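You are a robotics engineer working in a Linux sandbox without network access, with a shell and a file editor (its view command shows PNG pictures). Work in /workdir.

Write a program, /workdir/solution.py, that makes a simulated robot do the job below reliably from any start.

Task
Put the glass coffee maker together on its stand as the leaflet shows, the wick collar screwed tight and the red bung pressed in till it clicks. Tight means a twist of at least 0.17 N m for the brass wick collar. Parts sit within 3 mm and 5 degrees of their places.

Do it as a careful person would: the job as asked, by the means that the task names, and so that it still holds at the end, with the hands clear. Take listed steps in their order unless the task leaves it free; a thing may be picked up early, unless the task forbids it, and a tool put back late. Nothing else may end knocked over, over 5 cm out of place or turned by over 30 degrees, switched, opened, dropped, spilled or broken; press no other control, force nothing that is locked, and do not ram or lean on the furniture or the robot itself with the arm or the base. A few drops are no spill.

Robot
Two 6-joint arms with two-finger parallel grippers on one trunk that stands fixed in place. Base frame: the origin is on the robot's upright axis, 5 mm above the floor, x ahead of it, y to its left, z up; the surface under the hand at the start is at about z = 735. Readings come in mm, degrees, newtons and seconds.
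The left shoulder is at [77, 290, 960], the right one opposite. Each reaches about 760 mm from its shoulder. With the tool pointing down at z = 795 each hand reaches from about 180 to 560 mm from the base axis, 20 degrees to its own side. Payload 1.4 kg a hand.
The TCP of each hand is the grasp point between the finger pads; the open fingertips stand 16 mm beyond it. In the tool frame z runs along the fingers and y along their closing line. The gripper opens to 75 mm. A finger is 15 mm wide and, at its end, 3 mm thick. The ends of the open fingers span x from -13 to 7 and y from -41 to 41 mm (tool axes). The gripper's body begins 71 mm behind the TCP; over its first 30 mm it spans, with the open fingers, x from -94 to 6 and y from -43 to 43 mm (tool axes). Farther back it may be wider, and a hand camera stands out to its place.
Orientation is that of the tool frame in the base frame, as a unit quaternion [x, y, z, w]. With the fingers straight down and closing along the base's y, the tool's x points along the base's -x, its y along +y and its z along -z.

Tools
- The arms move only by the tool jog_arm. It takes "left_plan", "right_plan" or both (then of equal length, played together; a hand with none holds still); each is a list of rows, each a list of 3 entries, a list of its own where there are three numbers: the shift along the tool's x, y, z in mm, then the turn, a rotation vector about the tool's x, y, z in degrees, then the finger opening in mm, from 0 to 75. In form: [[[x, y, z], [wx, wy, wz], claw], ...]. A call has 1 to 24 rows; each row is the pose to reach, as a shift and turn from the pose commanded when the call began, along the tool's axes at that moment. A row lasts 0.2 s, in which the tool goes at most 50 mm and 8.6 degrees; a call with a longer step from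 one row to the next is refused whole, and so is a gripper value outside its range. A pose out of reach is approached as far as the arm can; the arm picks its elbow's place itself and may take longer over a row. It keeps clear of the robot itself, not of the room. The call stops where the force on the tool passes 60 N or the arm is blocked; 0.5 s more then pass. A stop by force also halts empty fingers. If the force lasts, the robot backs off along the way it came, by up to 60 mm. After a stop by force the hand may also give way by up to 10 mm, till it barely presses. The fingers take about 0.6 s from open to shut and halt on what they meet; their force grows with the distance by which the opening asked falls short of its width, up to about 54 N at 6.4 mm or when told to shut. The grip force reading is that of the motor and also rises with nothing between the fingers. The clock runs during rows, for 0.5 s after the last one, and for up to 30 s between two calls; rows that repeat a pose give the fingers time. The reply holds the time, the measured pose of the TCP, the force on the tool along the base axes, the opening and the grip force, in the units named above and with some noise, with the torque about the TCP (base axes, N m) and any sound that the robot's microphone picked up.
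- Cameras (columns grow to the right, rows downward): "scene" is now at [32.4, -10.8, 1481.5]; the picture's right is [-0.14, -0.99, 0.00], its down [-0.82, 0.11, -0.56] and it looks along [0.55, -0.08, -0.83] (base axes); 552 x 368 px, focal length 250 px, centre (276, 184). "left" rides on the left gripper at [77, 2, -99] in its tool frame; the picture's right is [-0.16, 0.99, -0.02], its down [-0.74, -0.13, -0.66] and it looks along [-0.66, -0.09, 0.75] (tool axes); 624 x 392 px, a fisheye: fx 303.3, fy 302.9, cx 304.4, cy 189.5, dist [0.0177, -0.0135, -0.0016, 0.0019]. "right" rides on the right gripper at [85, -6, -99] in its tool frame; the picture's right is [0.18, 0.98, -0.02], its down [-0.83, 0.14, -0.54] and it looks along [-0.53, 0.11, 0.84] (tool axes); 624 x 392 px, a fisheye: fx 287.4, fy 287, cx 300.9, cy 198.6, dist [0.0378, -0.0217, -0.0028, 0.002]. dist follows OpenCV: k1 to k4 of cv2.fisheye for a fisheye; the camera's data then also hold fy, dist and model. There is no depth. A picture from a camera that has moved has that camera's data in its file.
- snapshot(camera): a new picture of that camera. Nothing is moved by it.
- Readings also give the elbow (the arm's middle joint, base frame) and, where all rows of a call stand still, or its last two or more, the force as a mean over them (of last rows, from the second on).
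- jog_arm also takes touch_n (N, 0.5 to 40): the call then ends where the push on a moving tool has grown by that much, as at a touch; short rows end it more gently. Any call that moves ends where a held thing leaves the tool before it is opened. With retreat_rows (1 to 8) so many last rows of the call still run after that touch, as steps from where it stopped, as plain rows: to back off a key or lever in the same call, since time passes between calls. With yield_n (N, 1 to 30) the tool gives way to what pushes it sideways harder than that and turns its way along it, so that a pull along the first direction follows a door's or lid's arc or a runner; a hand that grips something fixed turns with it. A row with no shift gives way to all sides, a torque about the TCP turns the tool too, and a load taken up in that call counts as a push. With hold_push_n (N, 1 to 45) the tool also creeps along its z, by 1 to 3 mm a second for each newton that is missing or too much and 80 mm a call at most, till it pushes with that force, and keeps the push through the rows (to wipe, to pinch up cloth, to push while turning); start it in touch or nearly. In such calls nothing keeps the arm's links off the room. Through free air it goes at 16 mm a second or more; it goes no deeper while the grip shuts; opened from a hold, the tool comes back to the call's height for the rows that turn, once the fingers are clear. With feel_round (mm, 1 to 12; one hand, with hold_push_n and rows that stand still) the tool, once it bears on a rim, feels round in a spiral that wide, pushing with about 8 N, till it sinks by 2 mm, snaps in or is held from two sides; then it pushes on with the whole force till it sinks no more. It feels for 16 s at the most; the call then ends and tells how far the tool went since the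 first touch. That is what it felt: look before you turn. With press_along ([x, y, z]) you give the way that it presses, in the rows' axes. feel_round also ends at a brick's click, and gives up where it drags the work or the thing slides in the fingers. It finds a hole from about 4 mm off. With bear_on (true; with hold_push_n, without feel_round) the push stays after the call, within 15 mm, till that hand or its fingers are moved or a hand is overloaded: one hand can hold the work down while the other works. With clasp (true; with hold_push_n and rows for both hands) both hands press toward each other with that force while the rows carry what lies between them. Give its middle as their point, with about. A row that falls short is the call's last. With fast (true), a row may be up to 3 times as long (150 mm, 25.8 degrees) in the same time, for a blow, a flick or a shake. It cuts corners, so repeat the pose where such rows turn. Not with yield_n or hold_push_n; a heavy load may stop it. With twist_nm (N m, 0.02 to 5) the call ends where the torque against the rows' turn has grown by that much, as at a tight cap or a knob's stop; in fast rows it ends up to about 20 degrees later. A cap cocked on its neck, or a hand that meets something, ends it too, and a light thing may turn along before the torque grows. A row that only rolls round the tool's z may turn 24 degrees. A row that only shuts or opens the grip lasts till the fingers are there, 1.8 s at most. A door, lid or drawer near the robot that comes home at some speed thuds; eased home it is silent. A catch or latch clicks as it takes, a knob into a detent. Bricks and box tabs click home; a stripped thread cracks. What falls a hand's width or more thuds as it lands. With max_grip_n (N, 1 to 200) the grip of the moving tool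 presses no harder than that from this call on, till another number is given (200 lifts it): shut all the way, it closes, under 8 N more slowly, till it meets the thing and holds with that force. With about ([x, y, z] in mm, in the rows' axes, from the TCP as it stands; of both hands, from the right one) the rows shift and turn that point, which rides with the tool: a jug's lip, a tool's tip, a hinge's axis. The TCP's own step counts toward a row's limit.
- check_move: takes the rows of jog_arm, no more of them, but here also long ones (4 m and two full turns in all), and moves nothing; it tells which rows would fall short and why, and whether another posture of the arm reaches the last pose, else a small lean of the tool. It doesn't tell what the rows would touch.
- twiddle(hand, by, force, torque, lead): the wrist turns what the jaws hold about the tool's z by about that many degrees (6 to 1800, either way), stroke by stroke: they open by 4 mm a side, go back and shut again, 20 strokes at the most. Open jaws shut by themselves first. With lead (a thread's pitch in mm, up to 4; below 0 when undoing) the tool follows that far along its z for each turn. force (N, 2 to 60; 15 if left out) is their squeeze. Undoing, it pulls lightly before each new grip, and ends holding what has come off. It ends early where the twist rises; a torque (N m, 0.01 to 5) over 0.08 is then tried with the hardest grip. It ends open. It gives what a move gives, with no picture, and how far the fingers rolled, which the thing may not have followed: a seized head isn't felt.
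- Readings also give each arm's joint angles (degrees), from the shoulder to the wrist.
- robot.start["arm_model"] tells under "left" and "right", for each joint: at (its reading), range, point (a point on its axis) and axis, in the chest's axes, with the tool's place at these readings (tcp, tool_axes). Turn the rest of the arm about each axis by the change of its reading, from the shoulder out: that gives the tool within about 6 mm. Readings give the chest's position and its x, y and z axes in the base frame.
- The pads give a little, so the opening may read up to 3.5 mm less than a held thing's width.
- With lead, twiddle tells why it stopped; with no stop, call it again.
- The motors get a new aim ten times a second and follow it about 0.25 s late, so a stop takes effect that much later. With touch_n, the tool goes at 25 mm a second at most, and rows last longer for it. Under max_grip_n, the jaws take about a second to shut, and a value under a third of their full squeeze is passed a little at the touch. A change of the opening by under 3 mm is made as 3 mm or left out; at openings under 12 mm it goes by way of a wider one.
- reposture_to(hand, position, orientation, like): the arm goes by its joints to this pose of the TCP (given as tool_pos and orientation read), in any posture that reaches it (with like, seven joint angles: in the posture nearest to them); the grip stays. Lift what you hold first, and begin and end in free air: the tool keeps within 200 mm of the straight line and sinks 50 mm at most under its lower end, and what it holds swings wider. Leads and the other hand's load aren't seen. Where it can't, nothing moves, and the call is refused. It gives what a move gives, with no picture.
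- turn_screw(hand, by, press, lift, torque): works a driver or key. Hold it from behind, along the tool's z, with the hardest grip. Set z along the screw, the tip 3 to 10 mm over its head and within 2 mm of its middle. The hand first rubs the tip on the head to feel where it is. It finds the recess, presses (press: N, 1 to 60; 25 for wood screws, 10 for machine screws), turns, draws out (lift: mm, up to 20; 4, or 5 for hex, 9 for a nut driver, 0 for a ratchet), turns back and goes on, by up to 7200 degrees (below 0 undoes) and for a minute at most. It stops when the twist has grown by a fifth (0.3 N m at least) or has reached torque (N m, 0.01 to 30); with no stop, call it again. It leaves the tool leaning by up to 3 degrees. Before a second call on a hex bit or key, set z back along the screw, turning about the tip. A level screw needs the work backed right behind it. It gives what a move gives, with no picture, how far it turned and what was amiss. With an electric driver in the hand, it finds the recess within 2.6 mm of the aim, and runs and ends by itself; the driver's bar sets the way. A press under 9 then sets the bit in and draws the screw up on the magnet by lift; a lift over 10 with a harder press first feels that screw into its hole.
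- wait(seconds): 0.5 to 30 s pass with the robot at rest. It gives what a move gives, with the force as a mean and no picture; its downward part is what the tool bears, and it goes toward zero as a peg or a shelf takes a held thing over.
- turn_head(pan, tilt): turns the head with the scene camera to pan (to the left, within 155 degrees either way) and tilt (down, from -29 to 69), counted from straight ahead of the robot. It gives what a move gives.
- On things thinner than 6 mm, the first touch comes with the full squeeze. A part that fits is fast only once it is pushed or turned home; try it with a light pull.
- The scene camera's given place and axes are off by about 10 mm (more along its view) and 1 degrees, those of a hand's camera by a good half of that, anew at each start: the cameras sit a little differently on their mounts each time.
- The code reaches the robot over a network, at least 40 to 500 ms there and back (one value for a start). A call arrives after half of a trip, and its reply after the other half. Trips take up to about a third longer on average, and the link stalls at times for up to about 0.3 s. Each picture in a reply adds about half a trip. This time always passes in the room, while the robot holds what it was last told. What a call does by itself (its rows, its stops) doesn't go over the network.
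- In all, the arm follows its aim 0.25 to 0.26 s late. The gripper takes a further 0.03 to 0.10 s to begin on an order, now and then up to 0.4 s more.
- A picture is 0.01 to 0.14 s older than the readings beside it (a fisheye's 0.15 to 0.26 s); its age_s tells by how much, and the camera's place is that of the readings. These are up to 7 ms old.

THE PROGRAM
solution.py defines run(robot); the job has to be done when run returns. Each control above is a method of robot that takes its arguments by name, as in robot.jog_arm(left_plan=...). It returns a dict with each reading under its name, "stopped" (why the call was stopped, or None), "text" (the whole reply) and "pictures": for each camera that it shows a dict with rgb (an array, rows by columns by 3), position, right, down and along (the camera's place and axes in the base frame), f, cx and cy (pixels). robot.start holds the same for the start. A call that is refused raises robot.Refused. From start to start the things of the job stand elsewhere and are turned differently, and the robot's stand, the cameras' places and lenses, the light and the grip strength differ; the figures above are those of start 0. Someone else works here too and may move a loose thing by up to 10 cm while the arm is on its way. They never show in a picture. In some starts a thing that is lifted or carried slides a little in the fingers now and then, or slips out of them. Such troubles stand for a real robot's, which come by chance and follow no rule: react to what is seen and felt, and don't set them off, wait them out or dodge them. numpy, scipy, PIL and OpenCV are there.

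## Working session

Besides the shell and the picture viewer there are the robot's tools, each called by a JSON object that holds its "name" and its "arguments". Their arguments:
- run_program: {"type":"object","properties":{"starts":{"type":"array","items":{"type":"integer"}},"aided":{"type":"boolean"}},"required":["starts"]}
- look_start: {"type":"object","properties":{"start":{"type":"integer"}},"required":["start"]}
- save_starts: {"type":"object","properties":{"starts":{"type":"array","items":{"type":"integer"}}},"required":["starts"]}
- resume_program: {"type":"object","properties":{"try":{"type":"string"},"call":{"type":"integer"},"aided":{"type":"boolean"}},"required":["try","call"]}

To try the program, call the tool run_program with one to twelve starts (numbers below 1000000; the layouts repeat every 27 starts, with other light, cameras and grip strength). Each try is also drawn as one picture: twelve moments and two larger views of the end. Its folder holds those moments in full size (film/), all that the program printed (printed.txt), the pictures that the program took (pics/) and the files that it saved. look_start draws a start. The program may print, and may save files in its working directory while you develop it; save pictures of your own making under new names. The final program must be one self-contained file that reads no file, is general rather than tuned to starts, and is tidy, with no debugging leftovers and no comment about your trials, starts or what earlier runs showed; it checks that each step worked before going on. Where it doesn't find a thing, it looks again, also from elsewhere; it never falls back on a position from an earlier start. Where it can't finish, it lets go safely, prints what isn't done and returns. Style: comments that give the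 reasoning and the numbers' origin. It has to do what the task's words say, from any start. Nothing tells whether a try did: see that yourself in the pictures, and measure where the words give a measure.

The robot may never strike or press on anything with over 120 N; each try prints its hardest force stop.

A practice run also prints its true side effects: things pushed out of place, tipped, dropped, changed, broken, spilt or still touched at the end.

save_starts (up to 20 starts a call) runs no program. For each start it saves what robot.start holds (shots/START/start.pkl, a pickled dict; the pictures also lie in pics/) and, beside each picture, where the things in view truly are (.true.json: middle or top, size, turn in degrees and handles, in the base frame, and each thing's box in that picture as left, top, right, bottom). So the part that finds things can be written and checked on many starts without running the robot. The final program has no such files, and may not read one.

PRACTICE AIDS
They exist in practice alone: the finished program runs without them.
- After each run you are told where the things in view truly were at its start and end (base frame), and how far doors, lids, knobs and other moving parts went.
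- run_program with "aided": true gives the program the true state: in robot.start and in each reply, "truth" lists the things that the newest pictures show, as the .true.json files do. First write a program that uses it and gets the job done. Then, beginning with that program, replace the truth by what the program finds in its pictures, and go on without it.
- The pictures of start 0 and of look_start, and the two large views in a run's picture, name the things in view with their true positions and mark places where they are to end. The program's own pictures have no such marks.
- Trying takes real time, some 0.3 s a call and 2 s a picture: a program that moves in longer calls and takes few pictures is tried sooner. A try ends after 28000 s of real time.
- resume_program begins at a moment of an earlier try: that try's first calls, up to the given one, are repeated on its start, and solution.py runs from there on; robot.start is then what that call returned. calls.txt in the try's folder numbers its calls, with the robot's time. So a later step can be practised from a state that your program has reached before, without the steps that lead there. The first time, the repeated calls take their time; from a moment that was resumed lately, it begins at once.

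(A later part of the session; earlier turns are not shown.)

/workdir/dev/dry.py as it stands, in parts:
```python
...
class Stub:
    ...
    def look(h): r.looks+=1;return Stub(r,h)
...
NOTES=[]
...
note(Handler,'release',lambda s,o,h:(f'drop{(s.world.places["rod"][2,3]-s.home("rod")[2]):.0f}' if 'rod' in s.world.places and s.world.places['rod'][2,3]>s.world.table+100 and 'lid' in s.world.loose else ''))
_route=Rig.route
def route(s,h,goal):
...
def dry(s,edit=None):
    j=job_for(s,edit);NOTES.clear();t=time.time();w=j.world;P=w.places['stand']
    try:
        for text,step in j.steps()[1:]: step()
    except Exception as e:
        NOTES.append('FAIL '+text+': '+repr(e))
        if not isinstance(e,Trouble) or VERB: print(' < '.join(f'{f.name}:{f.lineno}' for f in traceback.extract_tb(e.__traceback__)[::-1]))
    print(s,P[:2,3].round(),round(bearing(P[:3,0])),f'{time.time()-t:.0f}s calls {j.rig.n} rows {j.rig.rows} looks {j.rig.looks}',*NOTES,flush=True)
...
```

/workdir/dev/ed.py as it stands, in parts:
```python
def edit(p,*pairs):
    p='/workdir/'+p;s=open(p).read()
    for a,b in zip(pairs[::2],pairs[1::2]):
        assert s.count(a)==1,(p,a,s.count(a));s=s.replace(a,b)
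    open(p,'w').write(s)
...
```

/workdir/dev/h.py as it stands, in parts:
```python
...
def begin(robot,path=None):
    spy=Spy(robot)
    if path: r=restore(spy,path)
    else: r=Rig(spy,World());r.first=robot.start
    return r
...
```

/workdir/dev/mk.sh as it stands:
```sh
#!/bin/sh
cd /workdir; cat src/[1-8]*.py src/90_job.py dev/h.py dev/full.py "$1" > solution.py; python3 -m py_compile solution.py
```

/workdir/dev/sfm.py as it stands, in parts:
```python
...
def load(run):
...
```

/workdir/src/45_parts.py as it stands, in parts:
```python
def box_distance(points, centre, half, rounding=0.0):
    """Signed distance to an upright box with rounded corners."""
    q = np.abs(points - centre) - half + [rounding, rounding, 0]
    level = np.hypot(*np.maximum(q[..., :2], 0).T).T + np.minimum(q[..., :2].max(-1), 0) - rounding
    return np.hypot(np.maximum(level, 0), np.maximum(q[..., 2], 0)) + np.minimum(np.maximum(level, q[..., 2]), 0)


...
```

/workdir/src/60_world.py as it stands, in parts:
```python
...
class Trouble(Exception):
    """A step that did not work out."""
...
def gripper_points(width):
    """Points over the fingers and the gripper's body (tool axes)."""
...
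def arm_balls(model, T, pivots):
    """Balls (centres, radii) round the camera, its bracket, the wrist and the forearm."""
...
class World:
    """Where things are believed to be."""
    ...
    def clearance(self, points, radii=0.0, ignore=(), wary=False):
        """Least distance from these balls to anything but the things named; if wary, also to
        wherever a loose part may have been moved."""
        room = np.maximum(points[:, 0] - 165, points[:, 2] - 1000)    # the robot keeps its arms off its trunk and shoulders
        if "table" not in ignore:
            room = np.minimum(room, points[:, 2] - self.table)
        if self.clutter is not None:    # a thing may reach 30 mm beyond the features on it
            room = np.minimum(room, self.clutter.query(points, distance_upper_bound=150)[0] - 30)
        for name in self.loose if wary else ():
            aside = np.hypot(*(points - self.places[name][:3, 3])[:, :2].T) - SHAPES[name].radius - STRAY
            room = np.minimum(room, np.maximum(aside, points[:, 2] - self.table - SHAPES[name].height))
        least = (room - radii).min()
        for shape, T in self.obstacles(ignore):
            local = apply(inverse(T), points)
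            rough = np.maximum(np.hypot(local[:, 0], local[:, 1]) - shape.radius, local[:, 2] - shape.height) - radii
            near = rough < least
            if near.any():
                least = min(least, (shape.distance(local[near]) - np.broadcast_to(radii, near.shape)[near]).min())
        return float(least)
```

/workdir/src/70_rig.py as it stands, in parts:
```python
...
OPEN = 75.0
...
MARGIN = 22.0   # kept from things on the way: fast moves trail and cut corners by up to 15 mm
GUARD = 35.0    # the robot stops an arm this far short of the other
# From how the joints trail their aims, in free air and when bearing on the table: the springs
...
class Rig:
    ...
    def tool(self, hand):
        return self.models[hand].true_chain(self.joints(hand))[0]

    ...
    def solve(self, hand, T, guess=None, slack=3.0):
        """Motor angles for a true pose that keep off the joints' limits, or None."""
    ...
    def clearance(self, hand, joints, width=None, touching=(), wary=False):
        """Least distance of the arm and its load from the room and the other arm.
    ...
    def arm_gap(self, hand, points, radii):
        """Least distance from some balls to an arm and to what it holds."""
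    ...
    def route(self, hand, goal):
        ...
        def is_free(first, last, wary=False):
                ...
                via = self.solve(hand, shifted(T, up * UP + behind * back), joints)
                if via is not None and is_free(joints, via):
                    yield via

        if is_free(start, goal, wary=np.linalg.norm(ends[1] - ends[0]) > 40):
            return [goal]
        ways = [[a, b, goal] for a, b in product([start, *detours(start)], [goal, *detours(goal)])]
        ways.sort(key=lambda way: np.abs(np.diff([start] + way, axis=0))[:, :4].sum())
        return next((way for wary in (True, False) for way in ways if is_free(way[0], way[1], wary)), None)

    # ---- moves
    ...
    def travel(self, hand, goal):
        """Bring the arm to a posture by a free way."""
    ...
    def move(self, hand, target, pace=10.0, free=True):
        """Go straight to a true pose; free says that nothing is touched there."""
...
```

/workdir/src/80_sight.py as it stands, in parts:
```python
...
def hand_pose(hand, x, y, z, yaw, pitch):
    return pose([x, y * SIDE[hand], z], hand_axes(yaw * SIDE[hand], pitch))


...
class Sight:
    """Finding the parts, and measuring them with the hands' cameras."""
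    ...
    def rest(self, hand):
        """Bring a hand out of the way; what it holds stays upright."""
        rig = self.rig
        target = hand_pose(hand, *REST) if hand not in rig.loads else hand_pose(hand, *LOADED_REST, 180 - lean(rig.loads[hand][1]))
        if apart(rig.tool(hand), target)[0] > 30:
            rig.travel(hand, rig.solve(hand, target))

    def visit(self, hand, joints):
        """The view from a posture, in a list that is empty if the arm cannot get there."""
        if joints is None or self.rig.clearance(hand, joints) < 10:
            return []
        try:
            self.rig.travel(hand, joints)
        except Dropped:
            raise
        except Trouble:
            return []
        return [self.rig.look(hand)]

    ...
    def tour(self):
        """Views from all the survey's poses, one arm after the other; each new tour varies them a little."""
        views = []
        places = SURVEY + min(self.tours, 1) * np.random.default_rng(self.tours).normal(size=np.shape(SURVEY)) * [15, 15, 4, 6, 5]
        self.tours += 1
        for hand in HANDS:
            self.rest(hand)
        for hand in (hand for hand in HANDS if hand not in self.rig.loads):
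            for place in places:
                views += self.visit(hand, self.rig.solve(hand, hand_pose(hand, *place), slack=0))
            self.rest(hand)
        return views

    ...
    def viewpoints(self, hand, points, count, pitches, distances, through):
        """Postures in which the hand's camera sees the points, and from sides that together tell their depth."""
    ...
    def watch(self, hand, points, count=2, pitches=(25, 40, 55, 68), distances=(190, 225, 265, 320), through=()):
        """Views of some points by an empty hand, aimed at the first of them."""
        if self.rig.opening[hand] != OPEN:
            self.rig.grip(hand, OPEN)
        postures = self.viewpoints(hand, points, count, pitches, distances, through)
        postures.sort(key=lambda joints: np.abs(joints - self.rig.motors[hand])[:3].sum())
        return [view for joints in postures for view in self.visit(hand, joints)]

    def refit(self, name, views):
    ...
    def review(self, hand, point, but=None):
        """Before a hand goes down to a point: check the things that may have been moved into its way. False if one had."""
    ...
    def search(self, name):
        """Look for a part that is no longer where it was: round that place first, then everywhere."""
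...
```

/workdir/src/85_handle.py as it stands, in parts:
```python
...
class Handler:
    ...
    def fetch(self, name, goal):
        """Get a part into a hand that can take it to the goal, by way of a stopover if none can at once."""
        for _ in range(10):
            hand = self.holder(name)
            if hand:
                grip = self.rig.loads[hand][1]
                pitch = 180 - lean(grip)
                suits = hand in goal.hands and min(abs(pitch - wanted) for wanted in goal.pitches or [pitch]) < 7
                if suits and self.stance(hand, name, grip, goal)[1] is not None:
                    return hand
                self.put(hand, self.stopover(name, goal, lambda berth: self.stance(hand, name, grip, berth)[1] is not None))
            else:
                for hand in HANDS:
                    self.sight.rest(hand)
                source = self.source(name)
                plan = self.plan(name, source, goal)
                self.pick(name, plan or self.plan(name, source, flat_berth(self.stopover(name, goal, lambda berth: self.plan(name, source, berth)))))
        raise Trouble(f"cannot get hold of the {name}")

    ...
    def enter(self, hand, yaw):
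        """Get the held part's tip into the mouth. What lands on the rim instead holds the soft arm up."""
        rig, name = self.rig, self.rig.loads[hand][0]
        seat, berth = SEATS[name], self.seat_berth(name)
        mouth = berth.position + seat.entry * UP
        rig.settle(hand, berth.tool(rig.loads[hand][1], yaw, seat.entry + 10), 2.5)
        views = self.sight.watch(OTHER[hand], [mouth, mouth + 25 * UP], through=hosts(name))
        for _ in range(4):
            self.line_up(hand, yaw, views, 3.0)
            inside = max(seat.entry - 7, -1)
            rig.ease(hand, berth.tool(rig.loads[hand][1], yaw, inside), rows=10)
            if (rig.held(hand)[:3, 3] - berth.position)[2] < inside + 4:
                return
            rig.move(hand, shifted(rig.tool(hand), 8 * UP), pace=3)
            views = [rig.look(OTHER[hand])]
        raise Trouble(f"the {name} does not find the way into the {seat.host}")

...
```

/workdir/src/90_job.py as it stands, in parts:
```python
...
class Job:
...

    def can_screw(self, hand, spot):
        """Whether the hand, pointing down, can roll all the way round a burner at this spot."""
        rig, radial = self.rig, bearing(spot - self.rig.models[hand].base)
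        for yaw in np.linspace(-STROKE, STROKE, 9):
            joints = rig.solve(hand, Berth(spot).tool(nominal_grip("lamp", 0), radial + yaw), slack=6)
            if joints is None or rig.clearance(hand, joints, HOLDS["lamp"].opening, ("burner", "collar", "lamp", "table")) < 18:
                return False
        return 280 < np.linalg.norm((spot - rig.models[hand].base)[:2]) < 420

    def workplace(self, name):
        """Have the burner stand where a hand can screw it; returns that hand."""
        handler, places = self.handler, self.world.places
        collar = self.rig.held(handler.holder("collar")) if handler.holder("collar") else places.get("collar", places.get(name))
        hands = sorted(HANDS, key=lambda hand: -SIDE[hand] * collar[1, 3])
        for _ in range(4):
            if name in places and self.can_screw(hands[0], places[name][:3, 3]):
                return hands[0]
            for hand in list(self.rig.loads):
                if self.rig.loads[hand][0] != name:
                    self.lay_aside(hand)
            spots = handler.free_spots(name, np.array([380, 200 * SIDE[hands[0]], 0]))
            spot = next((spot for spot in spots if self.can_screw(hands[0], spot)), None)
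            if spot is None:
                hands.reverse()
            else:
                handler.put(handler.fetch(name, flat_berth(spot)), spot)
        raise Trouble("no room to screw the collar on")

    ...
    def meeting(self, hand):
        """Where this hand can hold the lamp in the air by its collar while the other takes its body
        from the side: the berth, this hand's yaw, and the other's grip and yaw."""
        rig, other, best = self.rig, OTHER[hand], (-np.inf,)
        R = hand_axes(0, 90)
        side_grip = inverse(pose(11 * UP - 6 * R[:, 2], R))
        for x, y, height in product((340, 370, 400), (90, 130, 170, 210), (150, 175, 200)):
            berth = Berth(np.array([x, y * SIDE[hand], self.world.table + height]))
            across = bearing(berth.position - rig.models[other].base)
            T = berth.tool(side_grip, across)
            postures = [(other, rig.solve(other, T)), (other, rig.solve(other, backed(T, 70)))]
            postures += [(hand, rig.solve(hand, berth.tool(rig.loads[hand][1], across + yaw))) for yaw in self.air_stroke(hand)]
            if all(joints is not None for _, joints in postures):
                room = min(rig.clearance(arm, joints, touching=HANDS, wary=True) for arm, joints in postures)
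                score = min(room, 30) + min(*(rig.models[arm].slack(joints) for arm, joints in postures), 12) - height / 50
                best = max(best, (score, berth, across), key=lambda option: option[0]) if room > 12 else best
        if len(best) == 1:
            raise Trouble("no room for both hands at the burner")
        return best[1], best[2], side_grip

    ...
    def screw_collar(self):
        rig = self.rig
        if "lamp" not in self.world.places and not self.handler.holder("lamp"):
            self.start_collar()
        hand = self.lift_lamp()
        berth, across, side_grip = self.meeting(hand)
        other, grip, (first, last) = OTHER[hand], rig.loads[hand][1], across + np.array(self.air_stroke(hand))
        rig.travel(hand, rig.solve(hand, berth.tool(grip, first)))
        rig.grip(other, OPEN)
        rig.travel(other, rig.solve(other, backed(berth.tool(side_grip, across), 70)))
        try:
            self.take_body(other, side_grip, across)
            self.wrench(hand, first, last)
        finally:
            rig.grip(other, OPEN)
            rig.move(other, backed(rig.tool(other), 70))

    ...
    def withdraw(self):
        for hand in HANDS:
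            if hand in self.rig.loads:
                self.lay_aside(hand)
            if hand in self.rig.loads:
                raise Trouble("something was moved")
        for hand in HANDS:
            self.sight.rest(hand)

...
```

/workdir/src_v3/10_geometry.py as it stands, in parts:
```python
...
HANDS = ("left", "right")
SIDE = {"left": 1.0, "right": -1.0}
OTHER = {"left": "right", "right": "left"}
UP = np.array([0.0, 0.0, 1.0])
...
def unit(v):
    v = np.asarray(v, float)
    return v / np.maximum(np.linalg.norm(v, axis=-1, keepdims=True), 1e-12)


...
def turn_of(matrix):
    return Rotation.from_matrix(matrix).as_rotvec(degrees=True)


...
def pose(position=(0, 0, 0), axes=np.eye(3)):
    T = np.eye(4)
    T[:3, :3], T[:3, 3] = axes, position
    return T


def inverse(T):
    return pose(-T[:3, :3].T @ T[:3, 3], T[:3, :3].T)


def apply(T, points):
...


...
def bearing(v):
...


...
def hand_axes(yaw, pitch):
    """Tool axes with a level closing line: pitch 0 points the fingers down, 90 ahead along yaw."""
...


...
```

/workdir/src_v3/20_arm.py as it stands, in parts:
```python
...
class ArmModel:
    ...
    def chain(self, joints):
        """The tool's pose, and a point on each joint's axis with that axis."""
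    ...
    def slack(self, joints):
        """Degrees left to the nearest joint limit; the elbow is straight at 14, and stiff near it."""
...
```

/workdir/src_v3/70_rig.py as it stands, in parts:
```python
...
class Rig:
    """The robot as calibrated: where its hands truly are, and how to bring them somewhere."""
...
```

```bash
cd /workdir && cat > dev/x18.py <<'E'
def run(robot):
    r=begin(robot);S=Sight(r);rng=np.random.default_rng(1);out=[];r.world.clearance=lambda *a,**k:100.
    for h in HANDS:
        st=r.tool(h)[:3,3];r.move(h,pose([*st[:2],1020],hand_axes(0,20)),pace=25)
    for h in HANDS: S.rest(h)
    def probe(h,q):
        m=r.models[h];o=inverse(m.chain(r.aim[h])[0]);Q=np.linspace(r.aim[h],q,25)[1:]
        rows=[[(o@m.chain(x)[0])[:3,3].tolist(),turn_of((o@m.chain(x)[0])[:3,:3]).tolist(),75] for x in Q]
        try: p=robot.check_move(**{h+'_plan':rows})
        except robot.Refused as e: p={'text':'REF '+str(e)}
        out.append((h,Q,r.motors[OTHER[h]].copy(),p['text']))
    def rnd(h,lo,hi,n):
        k=0
        while k<n:
            p=rng.uniform(lo,hi)*[1,SIDE[h],1];q=r.solve(h,pose(p,hand_axes(bearing(p-r.models[h].base)+rng.uniform(-100,100),rng.uniform(0,90))))
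            if q is not None: probe(h,q);k+=1
    rnd('left',[200,-150,760],[360,420,1050],160);rnd('right',[200,-150,760],[360,420,1050],160)
    for P in ((400,60,1000,-35,10),(480,20,1050,-35,65),(380,200,1000,-20,5)):
        r.travel('left',r.solve('left',hand_pose('left',*P)))
        rnd('right',[280,-250,850],[520,100,1200],70)
    pickle.dump((robot.start,out),open('probe.pkl','wb'))
E
dev/mk.sh dev/x18.py
```

```text
(no output)
```

{"name": "run_program", "arguments": {"starts": [0], "aided": true}}

```text
start 0: the program ran to its end; ended at 240 s after 537 calls; force stops 0; side effects: none; picture: runs/032_start0/film.png
truly, at the start (base frame, mm): coffee maker stand middle [521.0, -139.0, 780.0], turned -68.0 degrees; copper spirit burner middle [402.0, -326.0, 754.0], turned -110.0 degrees; glass globe middle [481.0, 211.0, 798.0], turned -94.0 degrees; glass funnel middle [585.0, -363.0, 846.0], turned -88.0 degrees; blue filter rod middle [582.0, -273.0, 801.0], turned -88.0 degrees; black funnel lid middle [390.0, 116.0, 753.0], turned -119.0 degrees; brass wick collar middle [497.0, 34.0, 746.0], turned -81.0 degrees; red rubber bung middle [396.0, 20.0, 749.0], turned -116.0 degrees
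truly, at the end (base frame, mm): coffee maker stand middle [521.0, -139.0, 780.0], turned -68.0 degrees; copper spirit burner middle [402.0, -326.0, 754.0], turned -110.0 degrees; glass globe middle [481.0, 211.0, 798.0], turned -94.0 degrees; glass funnel middle [585.0, -363.0, 846.0], turned -88.0 degrees; blue filter rod middle [582.0, -273.0, 801.0], turned -88.0 degrees; black funnel lid middle [390.0, 116.0, 753.0], turned -119.0 degrees; brass wick collar middle [497.0, 34.0, 746.0], turned -81.0 degrees; red rubber bung middle [396.0, 20.0, 749.0], turned -116.0 degrees; leaflet middle [777.0, 139.0, 868.0], turned -104.0 degrees
```

```bash
cd /workdir && cat > dev/t27.py <<'E'
exec(open('/workdir/dev/kv.py').read().split("if __name")[0])
import re,collections
st,out=pickle.load(open('runs/032_start0/probe.pkl','rb'));r=Rig(type('R0',(),dict(start=st)),World())
D=[]
for h,Q,qo,t in out:
    m=re.search(r'rows? (\d+)[^:]*: ([^;]*)',t);D.append((h,Q,qo,int(m[1]) if m else None,m[2] if m else t[:30]))
if __name__=='__main__':
    print(collections.Counter(d[4] for d in D));print([o[3][:400] for o in out if 'body' in o[3]][0])
    n=0
    for h,Q,qo,k,why in D:
        if 'body' in why and n<45:
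            n+=1;q=Q[k-1];T,piv,_=r.models[h].chain(q);c,rad=arm_balls(r.models[h],T,piv);s=[1,SIDE[h],1]
            print(h[0],k,q.round().astype(int),'tcp',(T[:3,3]*s).astype(int),'cam',(c[0]*s).astype(int),'wr',(piv[3]*s).astype(int),'w2',(c[6]*s).astype(int))
    print(r.models['left'].points)
E
python3 dev/t27.py
```

```text
Counter({'every row is in reach': 402, 'the arm would meet the other arm': 90, "the arm would meet the robot's body": 38})
left hand would fall short: row 22, 23, 24 (row 22: the arm would meet the robot's body; short by 6.0 mm and 0.0 degrees; no clear posture reaches the last pose from here; it does with the tool turned by [-6.0, 13.0, -5.0] degrees about the base axes)
l 22 [-19 -32 165  23  74 -32] tcp [222 330 825] cam [104 369 880] wr [ 154  331 1060] w2 [186 340 987]
l 22 [ 71  27 115   2 140  40] tcp [301 -68 850] cam [169 -38 837] wr [ 169  -18 1036] w2 [188 -59 972]
l 24 [ 69  35 110  -8 122  30] tcp [ 299 -133  819] cam [178 -70 819] wr [ 188  -39 1010] w2 [210 -88 952]
l 24 [ 59  12 141   5  99  20] tcp [220  53 789] cam [127 128 853] wr [ 184   94 1027] w2 [200  68 953]
l 20 [ 56  17 138  -5 130  34] tcp [317  73 809] cam [183  90 820] wr [ 201   88 1015] w2 [226  58 947]
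l 22 [ 30   0 153  24  82 -76] tcp [231 220 788] cam [262 314 882] wr [ 220  205 1033] w2 [223 203 953]
l 24 [  3 -13 162  19  47 -72] tcp [229 206 818] cam [210 339 835] wr [ 198  292 1039] w2 [215 286 962]
l 24 [-12 -14 160  20 115  60] tcp [228 372 806] cam [192 253 861] wr [ 199  329 1045] w2 [217 336 968]
l 21 [ 66  34 101  32 127  58] tcp [295 -47 821] cam [163 -45 852] wr [ 218  -50 1049] w2 [229 -65 972]
l 21 [ 49   8 141   3 104  21] tcp [278  84 807] cam [164 137 858] wr [ 212  122 1039] w2 [237  95 968]
l 22 [ 67  21 155 -65 119   5] tcp [280 -18 841] cam [183  66 798] wr [134 124 964] w2 [166  57 935]
l 21 [ 13 -53 155  31  72 -19] tcp [251 218 931] cam [146 304 939] wr [ 121  286 1125] w2 [ 177  271 1070]
l 23 [ 78  23 117  -3 163  42] tcp [290 -65 917] cam [167 -56 859] wr [ 127  -19 1051] w2 [143 -68 995]
l 22 [  6 -21 165   5  86  -8] tcp [261 272 813] cam [140 307 861] wr [ 175  287 1042] w2 [217 282 973]
l 23 [ 31 -13 150  44 106  88] tcp [207 216 834] cam [146 125 914] wr [ 208  212 1080] w2 [ 208  213 1000]
l 21 [-10 -42 140  50  89  -4] tcp [239 333 952] cam [ 113  320 1000] wr [ 153  317 1180] w2 [ 194  324 1112]
l 23 [ 32 -14 158  12 126  50] tcp [279 245 833] cam [158 187 856] wr [ 185  220 1053] w2 [214 206 981]
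l 24 [ 62  45  89  46  69 -93] tcp [242 -84 774] cam [348 -38 844] wr [ 258  -75 1019] w2 [256 -75 939]
r 16 [ 30 -42 148  33 117   3] tcp [277 258 946] cam [138 283 960] wr [ 142  251 1144] w2 [ 189  227 1084]
r 16 [  3 -52 147  39 114  -3] tcp [257 362 976] cam [119 333 981] wr [ 120  297 1162] w2 [ 178  297 1107]
r 24 [ 77  17 131 -36 140  18] tcp [ 275 -101  926] cam [162 -44 864] wr [ 122   28 1036] w2 [ 144  -40 1007]
r 22 [ 50  19 130  24 112  67] tcp [269  91 787] cam [149  54 851] wr [ 241   83 1031] w2 [250  78 952]
r 24 [ 60  32 110  40  69 -98] tcp [219 -17 779] cam [335  24 847] wr [ 238  -10 1024] w2 [234  -9 944]
r 18 [-12 -24 148  35  86  -9] tcp [248 337 871] cam [125 338 940] wr [ 205  332 1112] w2 [ 233  337 1036]
r 23 [ 68  45  86  45 111  76] tcp [ 243 -101  788] cam [ 119 -114  855] wr [ 220 -100 1032] w2 [ 225 -105  953]
r 19 [  6 -39 142  50 118  28] tcp [243 339 945] cam [125 269 977] wr [ 166  288 1168] w2 [ 202  287 1097]
r 24 [ 43 -12 160  -3 112  28] tcp [275 158 830] cam [138 184 851] wr [ 166  200 1043] w2 [202 169 979]
r 20 [-64  -5 157  26  37 -85] tcp [228 402 823] cam [101 463 816] wr [ 132  447 1032] w2 [137 447 954]
r 24 [ 62  35 101  29 116  58] tcp [296 -59 804] cam [164 -52 852] wr [ 242  -40 1041] w2 [254 -57 964]
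r 24 [ 80  26 109  28 143  70] tcp [232 -74 862] cam [ 92 -63 850] wr [ 118  -47 1064] w2 [127 -69 990]
r 23 [ 71  48  77  47 126  74] tcp [ 276 -123  810] cam [ 139 -134  842] wr [ 209 -126 1043] w2 [ 216 -135  964]
r 24 [ 74  35 124 -32 133  27] tcp [ 284 -114  814] cam [161 -53 780] wr [148  -3 970] w2 [170 -62 923]
r 22 [ 47   6 158 -22 137  37] tcp [319 172 816] cam [180 156 800] wr [ 177  173 1002] w2 [213 141 940]
r 24 [ 74  37 141 -75 113   5] tcp [ 245 -125  833] cam [170 -25 767] wr [128  62 928] w2 [152 -11 910]
r 24 [ 67  38  95  40  75 -66] tcp [217 -83 799] cam [302  -2 876] wr [ 216  -70 1044] w2 [218 -80 965]
r 20 [-34  -4 151  23  98  40] tcp [224 405 805] cam [188 298 890] wr [ 214  403 1050] w2 [225 411 971]
r 24 [ 71  19 124 -19 124  21] tcp [ 283 -109  891] cam [169 -32 861] wr [ 156   16 1049] w2 [ 180  -44 1004]
r 23 [ 57  -1 146   0 137  43] tcp [308 104 869] cam [167 103 854] wr [ 171  127 1058] w2 [199  92 994]
[[  60.25  299.87  918.9 ]
 [  77.34  289.46  959.8 ]
 [ 140.13  251.13 1213.4 ]
 [ 355.06  120.12 1197.5 ]
 [ 388.75   99.51 1123.5 ]
 [ 354.96  120.02 1088.2 ]]
```

```bash
cd /workdir && cat > dev/t28.py <<'E'
__name__='x';exec(open('/workdir/dev/t27.py').read())
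from scipy.optimize import differential_evolution
G=gripper_points(75)[::5]
def pts(h,q):
    T,piv,_=r.models[h].chain(q);c,rad=arm_balls(r.models[h],T,piv);return np.vstack([c,apply(T,G)]),np.r_[rad,np.zeros(len(G))]
pos=[];neg=[]
for h,Q,qo,k,why in D[:320]:
    if 'body' in why: pos.append(pts(h,Q[k-1])[0]);neg.append(pts(h,Q[k-2])[0])
    elif k is None: neg+=[pts(h,Q[i])[0] for i in (23,21,18,15)]
rad=pts('left',Q[0])[1];pos=np.array(pos);neg=np.array(neg)
def f(P,x):
    d=np.hypot(np.maximum(P[...,0]-x[0],0),np.maximum(P[...,2]-x[1],0))
    d=np.minimum(d,np.hypot(np.maximum(P[...,0]-x[2],0),np.maximum(P[...,2]-x[3],0)))
    d=np.minimum(d,np.hypot(np.maximum(np.hypot(P[...,0]-60,abs(P[...,1])-300)-x[4],0),np.maximum(P[...,2]-x[5],0)))
    return (d-rad).min(1)-x[6]
def cost(x): return 3*np.clip(f(pos,x)+3,0,25).sum()+np.clip(3-f(neg,x),0,25).sum()
res=differential_evolution(cost,[(50,200),(820,1000),(100,260),(700,860),(20,160),(850,1100),(5,60)],seed=0,maxiter=50,popsize=8)
print(res.x,res.fun);print(np.sort(f(pos,res.x)).round());print(np.sort(f(neg,res.x))[:50].round())
# arm-arm
def gap(h,q,qo):
    r.motors[OTHER[h]]=qo;P,ra=pts(h,q);return r.arm_gap(OTHER[h],P,ra)
p=[gap(h,Q[k-1],qo) for h,Q,qo,k,why in D if 'other' in why];n=[gap(h,Q[k-2 if k else 23],qo) for h,Q,qo,k,why in D[320:]]
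print(np.sort(p).round());print(np.sort(n).round()[:120])
E
python3 dev/t28.py
```

```text
[168.58 843.77 234.25 734.39  63.57 982.61   5.  ] 198.4552466161885
[-21. -21. -21. -20. -19. -16. -14. -14. -13. -13. -12. -12. -12. -11.  -9.  -9.  -8.  -8.  -6.  -6.  -6.  -5.  -5.  -5.  -5.  -4.  -4.  -4.  -3.  -3.  -3.  -1.  -1.  -0.   2.   6.]
[-21. -15.  -9.  -7.  -5.  -4.  -3.  -2.  -2.  -2.  -2.  -2.  -1.  -0.  -0.   0.   1.   1.   1.   1.   2.   3.   3.   3.   3.   3.   3.   3.   4.   4.   5.   5.   5.   5.   5.   5.   6.   6.   7.
   8.   8.   8.   8.   8.   9.   9.   9.   9.  10.  11.]
[-40. -40. -39. -38. -38. -37. -37. -34. -33. -31. -28. -28. -28. -27. -25. -25. -25. -25. -25. -22. -22. -22. -21. -21. -20. -18. -15. -14. -14. -13. -12. -12. -12. -12. -12. -11. -10.  -9.  -9.
  -9.  -9.  -9.  -5.  -5.  -5.  -4.  -4.  -4.  -3.  -3.  -3.  -3.  -2.  -1.  -1.  -1.  -1.  -0.  -0.   0.   1.   1.   2.   2.   2.   2.   2.   4.   5.   5.   5.   6.   7.   8.   9.  12.  13.  15.
  16.  18.  18.  20.  21.  24.  26.  30.  32.  38.  42.  46.]
[-32. -28. -25. -22. -21. -17. -14. -13. -13. -12. -12. -11. -10. -10. -10.  -9.  -8.  -7.  -6.  -5.  -5.  -3.  -2.  -1.  -1.  -1.  -1.  -1.  -1.  -1.  -1.  -1.  -1.  -0.  -0.  -0.  -0.  -0.  -0.
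  -0.  -0.   0.   0.   0.   0.   0.   0.   1.   1.   1.   1.   1.   1.   1.   2.   2.   2.   3.   3.   3.   3.   4.   5.   5.   6.   6.   7.   7.   7.   7.   7.   8.   8.   8.   8.   9.   9.  10.
  11.  11.  11.  12.  13.  13.  13.  14.  14.  14.  14.  14.  15.  15.  15.  15.  15.  16.  16.  16.  16.  18.  19.  20.  20.  20.  21.  21.  21.  22.  23.  23.  24.  24.  24.  25.  26.  26.  27.
  28.  28.  28.]
```

```bash
cd /workdir && python3 - <<'E'
exec(open('dev/ed.py').read())
edit('src/60_world.py','''        room = np.maximum(points[:, 0] - 165, points[:, 2] - 1000)    # the robot keeps its arms off its trunk and shoulders
''','''        # The trunk and the shoulders, as large as check_move shows the robot to take them.
        room = np.minimum(box_distance(points, [0, 0, 0], [175, 400, 850]), box_distance(np.abs(points), [60, 300, 0], [70, 70, 990], 70))
''')
edit('src/70_rig.py','GUARD = 35.0    # the robot stops an arm this far short of the other','GUARD = 18.0    # the robot stops an arm about this far short of the other')
edit('src/80_sight.py','''        postures = self.viewpoints(hand, points, count, pitches, distances, through)
        postures.sort(key=lambda joints: np.abs(joints - self.rig.motors[hand])[:3].sum())
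        return [view for joints in postures for view in self.visit(hand, joints)]
''','''        views = []
        for _ in range(2):    # a posture that the robot refuses is not chosen again
            postures = self.viewpoints(hand, points, count, pitches, distances, through)
            postures.sort(key=lambda joints: np.abs(joints - self.rig.motors[hand])[:3].sum())
            views += [view for joints in postures for view in self.visit(hand, joints)]
            if len(views) >= len(postures):
                break
        return views
''','''        if self.rig.opening[hand] != OPEN:
''','''        if hand in self.rig.loads:
            return [self.rig.look(hand)]
        if self.rig.opening[hand] != OPEN:
''','''"""Views of some points by an empty hand, aimed at the first of them."""''','''"""Views of some points by a hand, aimed at the first of them if the hand is empty."""''')
E
cat > dev/dryall.sh <<'E'
cd /workdir; V=1 OMP_NUM_THREADS=1 python3 dev/dry.py 0 1 2 3 4 5 6 > v/d1.txt & V=1 OMP_NUM_THREADS=1 python3 dev/dry.py 7 8 9 10 11 12 13 > v/d2.txt; wait; cat v/d1.txt v/d2.txt
E
sh dev/dryall.sh
```

```text
workplace:52 < start_collar:55 < screw_collar:181 < dry:54
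0 [ 537. -137.] 22 4s calls 13 rows 96 looks 9 burner:r25(34) put330,220 FAIL Screwing the wick collar tight: Trouble('no room to screw the collar on')
1 [ 509. -149.] -25 34s calls 219 rows 1922 looks 93 collar:l0(33) put450,40 lamp:l50(25) push:l globe:l50(34) bung:l50(23) funnel:r70(34) rod:r44(34) drop10 lid:r44(31)
2 [533. -97.] 33 35s calls 220 rows 1918 looks 93 collar:l0(14) put490,180 lamp:r50(25) push:r globe:l50(34) bung:r36(34) funnel:r70(34) rod:r44(34) drop10 lid:r44(33)
meeting:113 < screw_collar:183 < dry:54
3 [507.  11.] -18 4s calls 61 rows 578 looks 21 collar:l0(24) FAIL Screwing the wick collar tight: Trouble('no room for both hands at the burner')
4 [492.  -1.] 33 33s calls 234 rows 1986 looks 102 burner:l25(33) put390,220 collar:l0(34) put410,140 lamp:r50(27) push:r globe:l50(34) bung:l36(34) funnel:r70(34) rod:r44(34) drop10 lid:r44(34)
  noway right [ 56.   9. 146. -24. 145.  29.] [355. -90. 864.] room 33.1 75.0 globe
  noway right [-43. -15. 106.  74.  72. -56.] [ 250. -450. 1020.] room 124.0 75.0 globe
   {'stand': [497.0, -99.0], 'bung': [469.0, 165.0], 'lid': [356.0, -207.0], 'funnel': [543.0, -349.0], 'rod': [545.0, -260.0], 'lamp': [497.0, -99.0]} [496. -98. 909.]
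travel:211 < rest:61 < insert:283 < assemble:270 < <lambda>:376 < dry:54
5 [497. -99.] -10 20s calls 128 rows 1200 looks 60 burner:l25(33) put350,240 collar:l0(32) put470,60 lamp:l50(24) push:l globe:l50(34) FAIL Setting the globe into the ring: Trouble('no free way for the right arm')
6 [517.   2.] -4 33s calls 220 rows 1916 looks 93 collar:l0(34) put410,160 lamp:l50(25) push:l globe:l50(34) bung:l36(34) funnel:r70(34) rod:r44(34) drop10 lid:l44(34)
7 [513. -68.] 32 34s calls 234 rows 2016 looks 102 collar:l15(32) put330,80 collar:l0(34) put410,60 lamp:r50(26) push:r globe:l50(34) bung:r36(34) funnel:r70(34) rod:r44(34) drop10 lid:r44(34)
  noway right [ 44.   6. 156. -45. 123.  14.] [ 371. -112.  866.] room 35.7 75.0 globe
  noway right [-42. -14. 106.  73.  72. -51.] [ 250. -450. 1020.] room 132.4 75.0 globe
   {'stand': [498.0, -109.0], 'bung': [377.0, 186.0], 'funnel': [490.0, -369.0], 'lid': [376.0, -335.0], 'rod': [497.0, -280.0], 'lamp': [498.0, -109.0]} [ 497. -108.  915.]
travel:211 < rest:61 < insert:283 < assemble:270 < <lambda>:376 < dry:54
8 [ 498. -109.] 37 22s calls 129 rows 1188 looks 58 burner:l25(34) put450,260 collar:l0(24) put470,80 lamp:r50(27) push:r globe:l50(34) FAIL Setting the globe into the ring: Trouble('no free way for the right arm')
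9 [491.  14.] -15 34s calls 221 rows 1971 looks 93 collar:l0(31) put510,160 lamp:l50(25) push:l globe:l50(34) bung:r36(33) funnel:r70(34) rod:r44(34) drop10 lid:l44(34)
10 [485. -18.] -19 40s calls 247 rows 2147 looks 111 burner:l12(32) put350,300 collar:l42(10) put330,80 collar:l0(34) put510,120 lamp:l50(26) push:l globe:l50(34) bung:r36(34) funnel:r70(34) rod:r44(34) drop10 lid:r44(34)
11 [490.  59.] 10 40s calls 250 rows 2160 looks 111 burner:l25(32) put410,180 collar:l42(27) put330,100 collar:l0(34) put450,180 lamp:r50(25) push:l globe:l50(34) bung:r36(34) funnel:r70(34) rod:r44(34) drop10 lid:l44(34)
12 [518. -33.] -16 33s calls 233 rows 2012 looks 102 burner:l25(33) put410,180 collar:l0(28) put410,120 lamp:l50(24) push:l globe:l50(34) bung:r36(34) funnel:r70(34) rod:r44(34) drop10 lid:r44(34)
stopover:126 < fetch:221 < place_lamp:204 < slide_lamp:244 < dry:54
13 [479.  95.] -7 15s calls 71 rows 644 looks 23 collar:l0(32) FAIL Sliding the burner under the ring: Trouble('no hand can bring the lamp to its place')
```

```bash
cd /workdir && python3 - <<'E'
exec(open('dev/ed.py').read())
edit('src/70_rig.py','''        return next((way for wary in (True, False) for way in ways if is_free(way[0], way[1], wary)), None)
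''','''        way = next((way for wary in (True, False) for way in ways if is_free(way[0], way[1], wary)), None)
        return way or self.explore(model, start, goal, is_free)

    @staticmethod
    def explore(model, start, goal, is_free):
        """A way out of a tight corner: trees of random free steps grow from both ends till they see each other."""
        random, trees = np.random.default_rng(0), ([[start]], [[goal]])
        for n in range(600):
            tree, other = trees[n % 2], trees[1 - n % 2]
            target = tree[0][0] + random.normal(size=6) * [30, 25, 30, 30, 30, 20]
            branch = min(tree, key=lambda branch: np.linalg.norm(branch[-1] - target))
            joints = branch[-1] + 25 * unit(target - branch[-1])
            if model.slack(joints) > 3 and is_free(joints, branch[-1]):
                tree.append(branch + [joints])
                partner = min(other, key=lambda branch: np.linalg.norm(branch[-1] - joints))
                if is_free(joints, partner[-1]):
                    return (tree[-1] + partner[::-1])[::(-1) ** n][1:]
        return None
''')
edit('src/85_handle.py','''            if hand:
                grip =''','''            if hand:
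                self.sight.rest(OTHER[hand])
                grip =''')
edit('src/90_job.py','def can_screw(self, hand, spot):','def can_screw(self, hand, spot, spare=0):','slack=6)','slack=4 + spare / 3)','"table")) < 18:','"table")) < 14 + spare:','return 280 < np.linalg.norm((spot - rig.models[hand].base)[:2]) < 420','return 275 + spare < np.linalg.norm((spot - rig.models[hand].base)[:2]) < 425 - spare',
'if self.can_screw(hands[0], spot)), None)','if self.can_screw(hands[0], spot, spare=10)), None)',
'''                room = min(rig.clearance(arm, joints, touching=HANDS, wary=True) for arm, joints in postures)
                score = min(room, 30) + min(''','''                room, safe = (min(rig.clearance(arm, joints, touching=HANDS, wary=wary) for arm, joints in postures) for wary in (False, True))
                score = min(room, 30) + np.clip(safe, 0, 10) + min(''',
'''        rig.grip(other, OPEN)
        rig.travel(other,''','''        if not self.sight.review(hand, berth.position - 130 * UP):    # the other hand's camera hangs that low
            raise Trouble("something was moved")
        rig.grip(other, OPEN)
        rig.travel(other,''')
edit('dev/dry.py',"_route=Rig.route","_ex=Rig.explore\ndef ex(*a):\n    t=time.time();w=_ex(*a);NOTES.append(f'RRT{w and len(w)}/{time.time()-t:.1f}s');return w\nRig.explore=staticmethod(ex)\n_route=Rig.route")
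E
sh dev/dryall.sh
```

```text
workplace:52 < start_collar:55 < screw_collar:181 < dry:58
0 [ 537. -137.] 22 5s calls 13 rows 97 looks 9 burner:r38(31) put350,260 FAIL Screwing the wick collar tight: Trouble('no room to screw the collar on')
1 [ 509. -149.] -25 32s calls 220 rows 1906 looks 95 collar:l0(33) put350,-60 lamp:r50(24) push:l globe:l50(34) bung:l50(23) funnel:r70(34) rod:r44(34) drop10 lid:r44(31)
2 [533. -97.] 33 32s calls 220 rows 1906 looks 95 collar:l0(14) put370,-40 lamp:r50(25) push:r globe:l50(34) bung:r36(34) funnel:r70(34) rod:r44(34) drop10 lid:r44(33)
3 [507.  11.] -18 32s calls 220 rows 1917 looks 95 collar:l0(24) put330,40 lamp:l50(27) push:l globe:l50(34) bung:l36(34) funnel:r70(34) rod:r44(34) drop10 lid:l44(34)
4 [492.  -1.] 33 33s calls 234 rows 1976 looks 104 burner:l25(33) put390,220 collar:l0(34) put330,-80 lamp:r50(27) push:r globe:l50(34) bung:l36(34) funnel:r70(34) rod:r44(34) drop10 lid:r44(34)
5 [497. -99.] -10 37s calls 234 rows 2030 looks 104 burner:l25(33) put350,240 collar:l0(32) put330,-40 lamp:r50(23) push:l globe:l50(34) RRT5/2.8s bung:r36(34) funnel:r70(34) rod:r44(34) drop10 lid:r44(32)
6 [517.   2.] -4 32s calls 220 rows 1928 looks 95 collar:l0(34) put330,0 lamp:l50(25) push:l globe:l50(34) bung:l36(34) funnel:r70(34) rod:r44(34) drop10 lid:l44(34)
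7 [513. -68.] 32 33s calls 234 rows 2020 looks 104 collar:l15(32) put330,80 collar:l0(34) put330,-40 lamp:r50(26) push:r globe:l50(34) bung:r36(34) funnel:r70(34) rod:r44(34) drop10 lid:r44(34)
8 [ 498. -109.] 37 39s calls 234 rows 2070 looks 102 burner:l25(34) put450,260 collar:l0(24) put330,-60 lamp:r50(27) push:r globe:l50(34) RRT6/2.2s bung:r36(34) funnel:r70(34) rod:r44(34) drop10 lid:r44(32)
9 [491.  14.] -15 33s calls 221 rows 1955 looks 95 collar:l0(31) put330,80 lamp:l50(22) push:l globe:l50(34) bung:r36(33) funnel:r70(34) rod:r44(34) drop10 lid:l44(34)
10 [485. -18.] -19 40s calls 247 rows 2153 looks 113 burner:l12(32) put350,300 collar:l42(10) put330,80 collar:l0(34) put330,60 lamp:l50(26) push:l globe:l50(34) bung:r36(34) funnel:r70(34) rod:r44(34) drop10 lid:r44(34)
11 [490.  59.] 10 40s calls 250 rows 2147 looks 113 burner:l25(32) put390,180 collar:l15(26) put330,120 collar:l0(34) put330,0 lamp:r50(25) push:l globe:l50(34) bung:r36(34) funnel:r70(34) rod:r44(34) drop10 lid:l44(34)
12 [518. -33.] -16 34s calls 234 rows 2021 looks 104 burner:l25(33) put410,180 collar:l0(28) put350,20 lamp:r50(23) push:l globe:l50(34) bung:r36(34) funnel:r70(34) rod:r44(34) drop10 lid:r44(34)
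13 [479.  95.] -7 32s calls 220 rows 1931 looks 95 collar:l0(32) put330,-20 lamp:l50(25) push:l globe:l50(34) bung:l36(34) funnel:r70(34) rod:r44(34) drop10 lid:l44(34)
```

```bash
cd /workdir && python3 - <<'E'
exec(open('dev/ed.py').read())
edit('src/80_sight.py','''    def visit(self''','''    def step_back(self):
        for hand in HANDS:
            self.rest(hand)

    def visit(self''','''        self.tours += 1
        for hand in HANDS:
            self.rest(hand)
''','''        self.tours += 1
        self.step_back()
''','''        for hand in HANDS:
            self.rest(hand)
        views = [self.rig.look(hand) for hand in HANDS]''','''        self.step_back()
        views = [self.rig.look(hand) for hand in HANDS]''','''                for hand in HANDS:
                    self.rest(hand)
''','''                self.step_back()
''')
import re
for f in ('src/85_handle.py','src/90_job.py'):
    s=open(f).read();s=re.sub(r'for hand in HANDS:\n +self.sight.rest\(hand\)','self.sight.step_back()',s);open(f,'w').write(s)
edit('src/90_job.py','''        for _ in range(4):
            if name in places''','''        for _ in range(4):
            self.sight.step_back()
            if name in places''')
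E
V=1 OMP_NUM_THREADS=1 python3 dev/dry.py 0; dev/mk.sh dev/x17.py
```

```text
0 [ 537. -137.] 22 35s calls 248 rows 2115 looks 115 burner:r38(31) put350,260 collar:l15(32) put330,180 collar:l0(33) put350,-100 lamp:r50(27) push:r globe:l50(34) bung:r36(34) funnel:r70(34) rod:r44(34) drop10 lid:r44(34)
```

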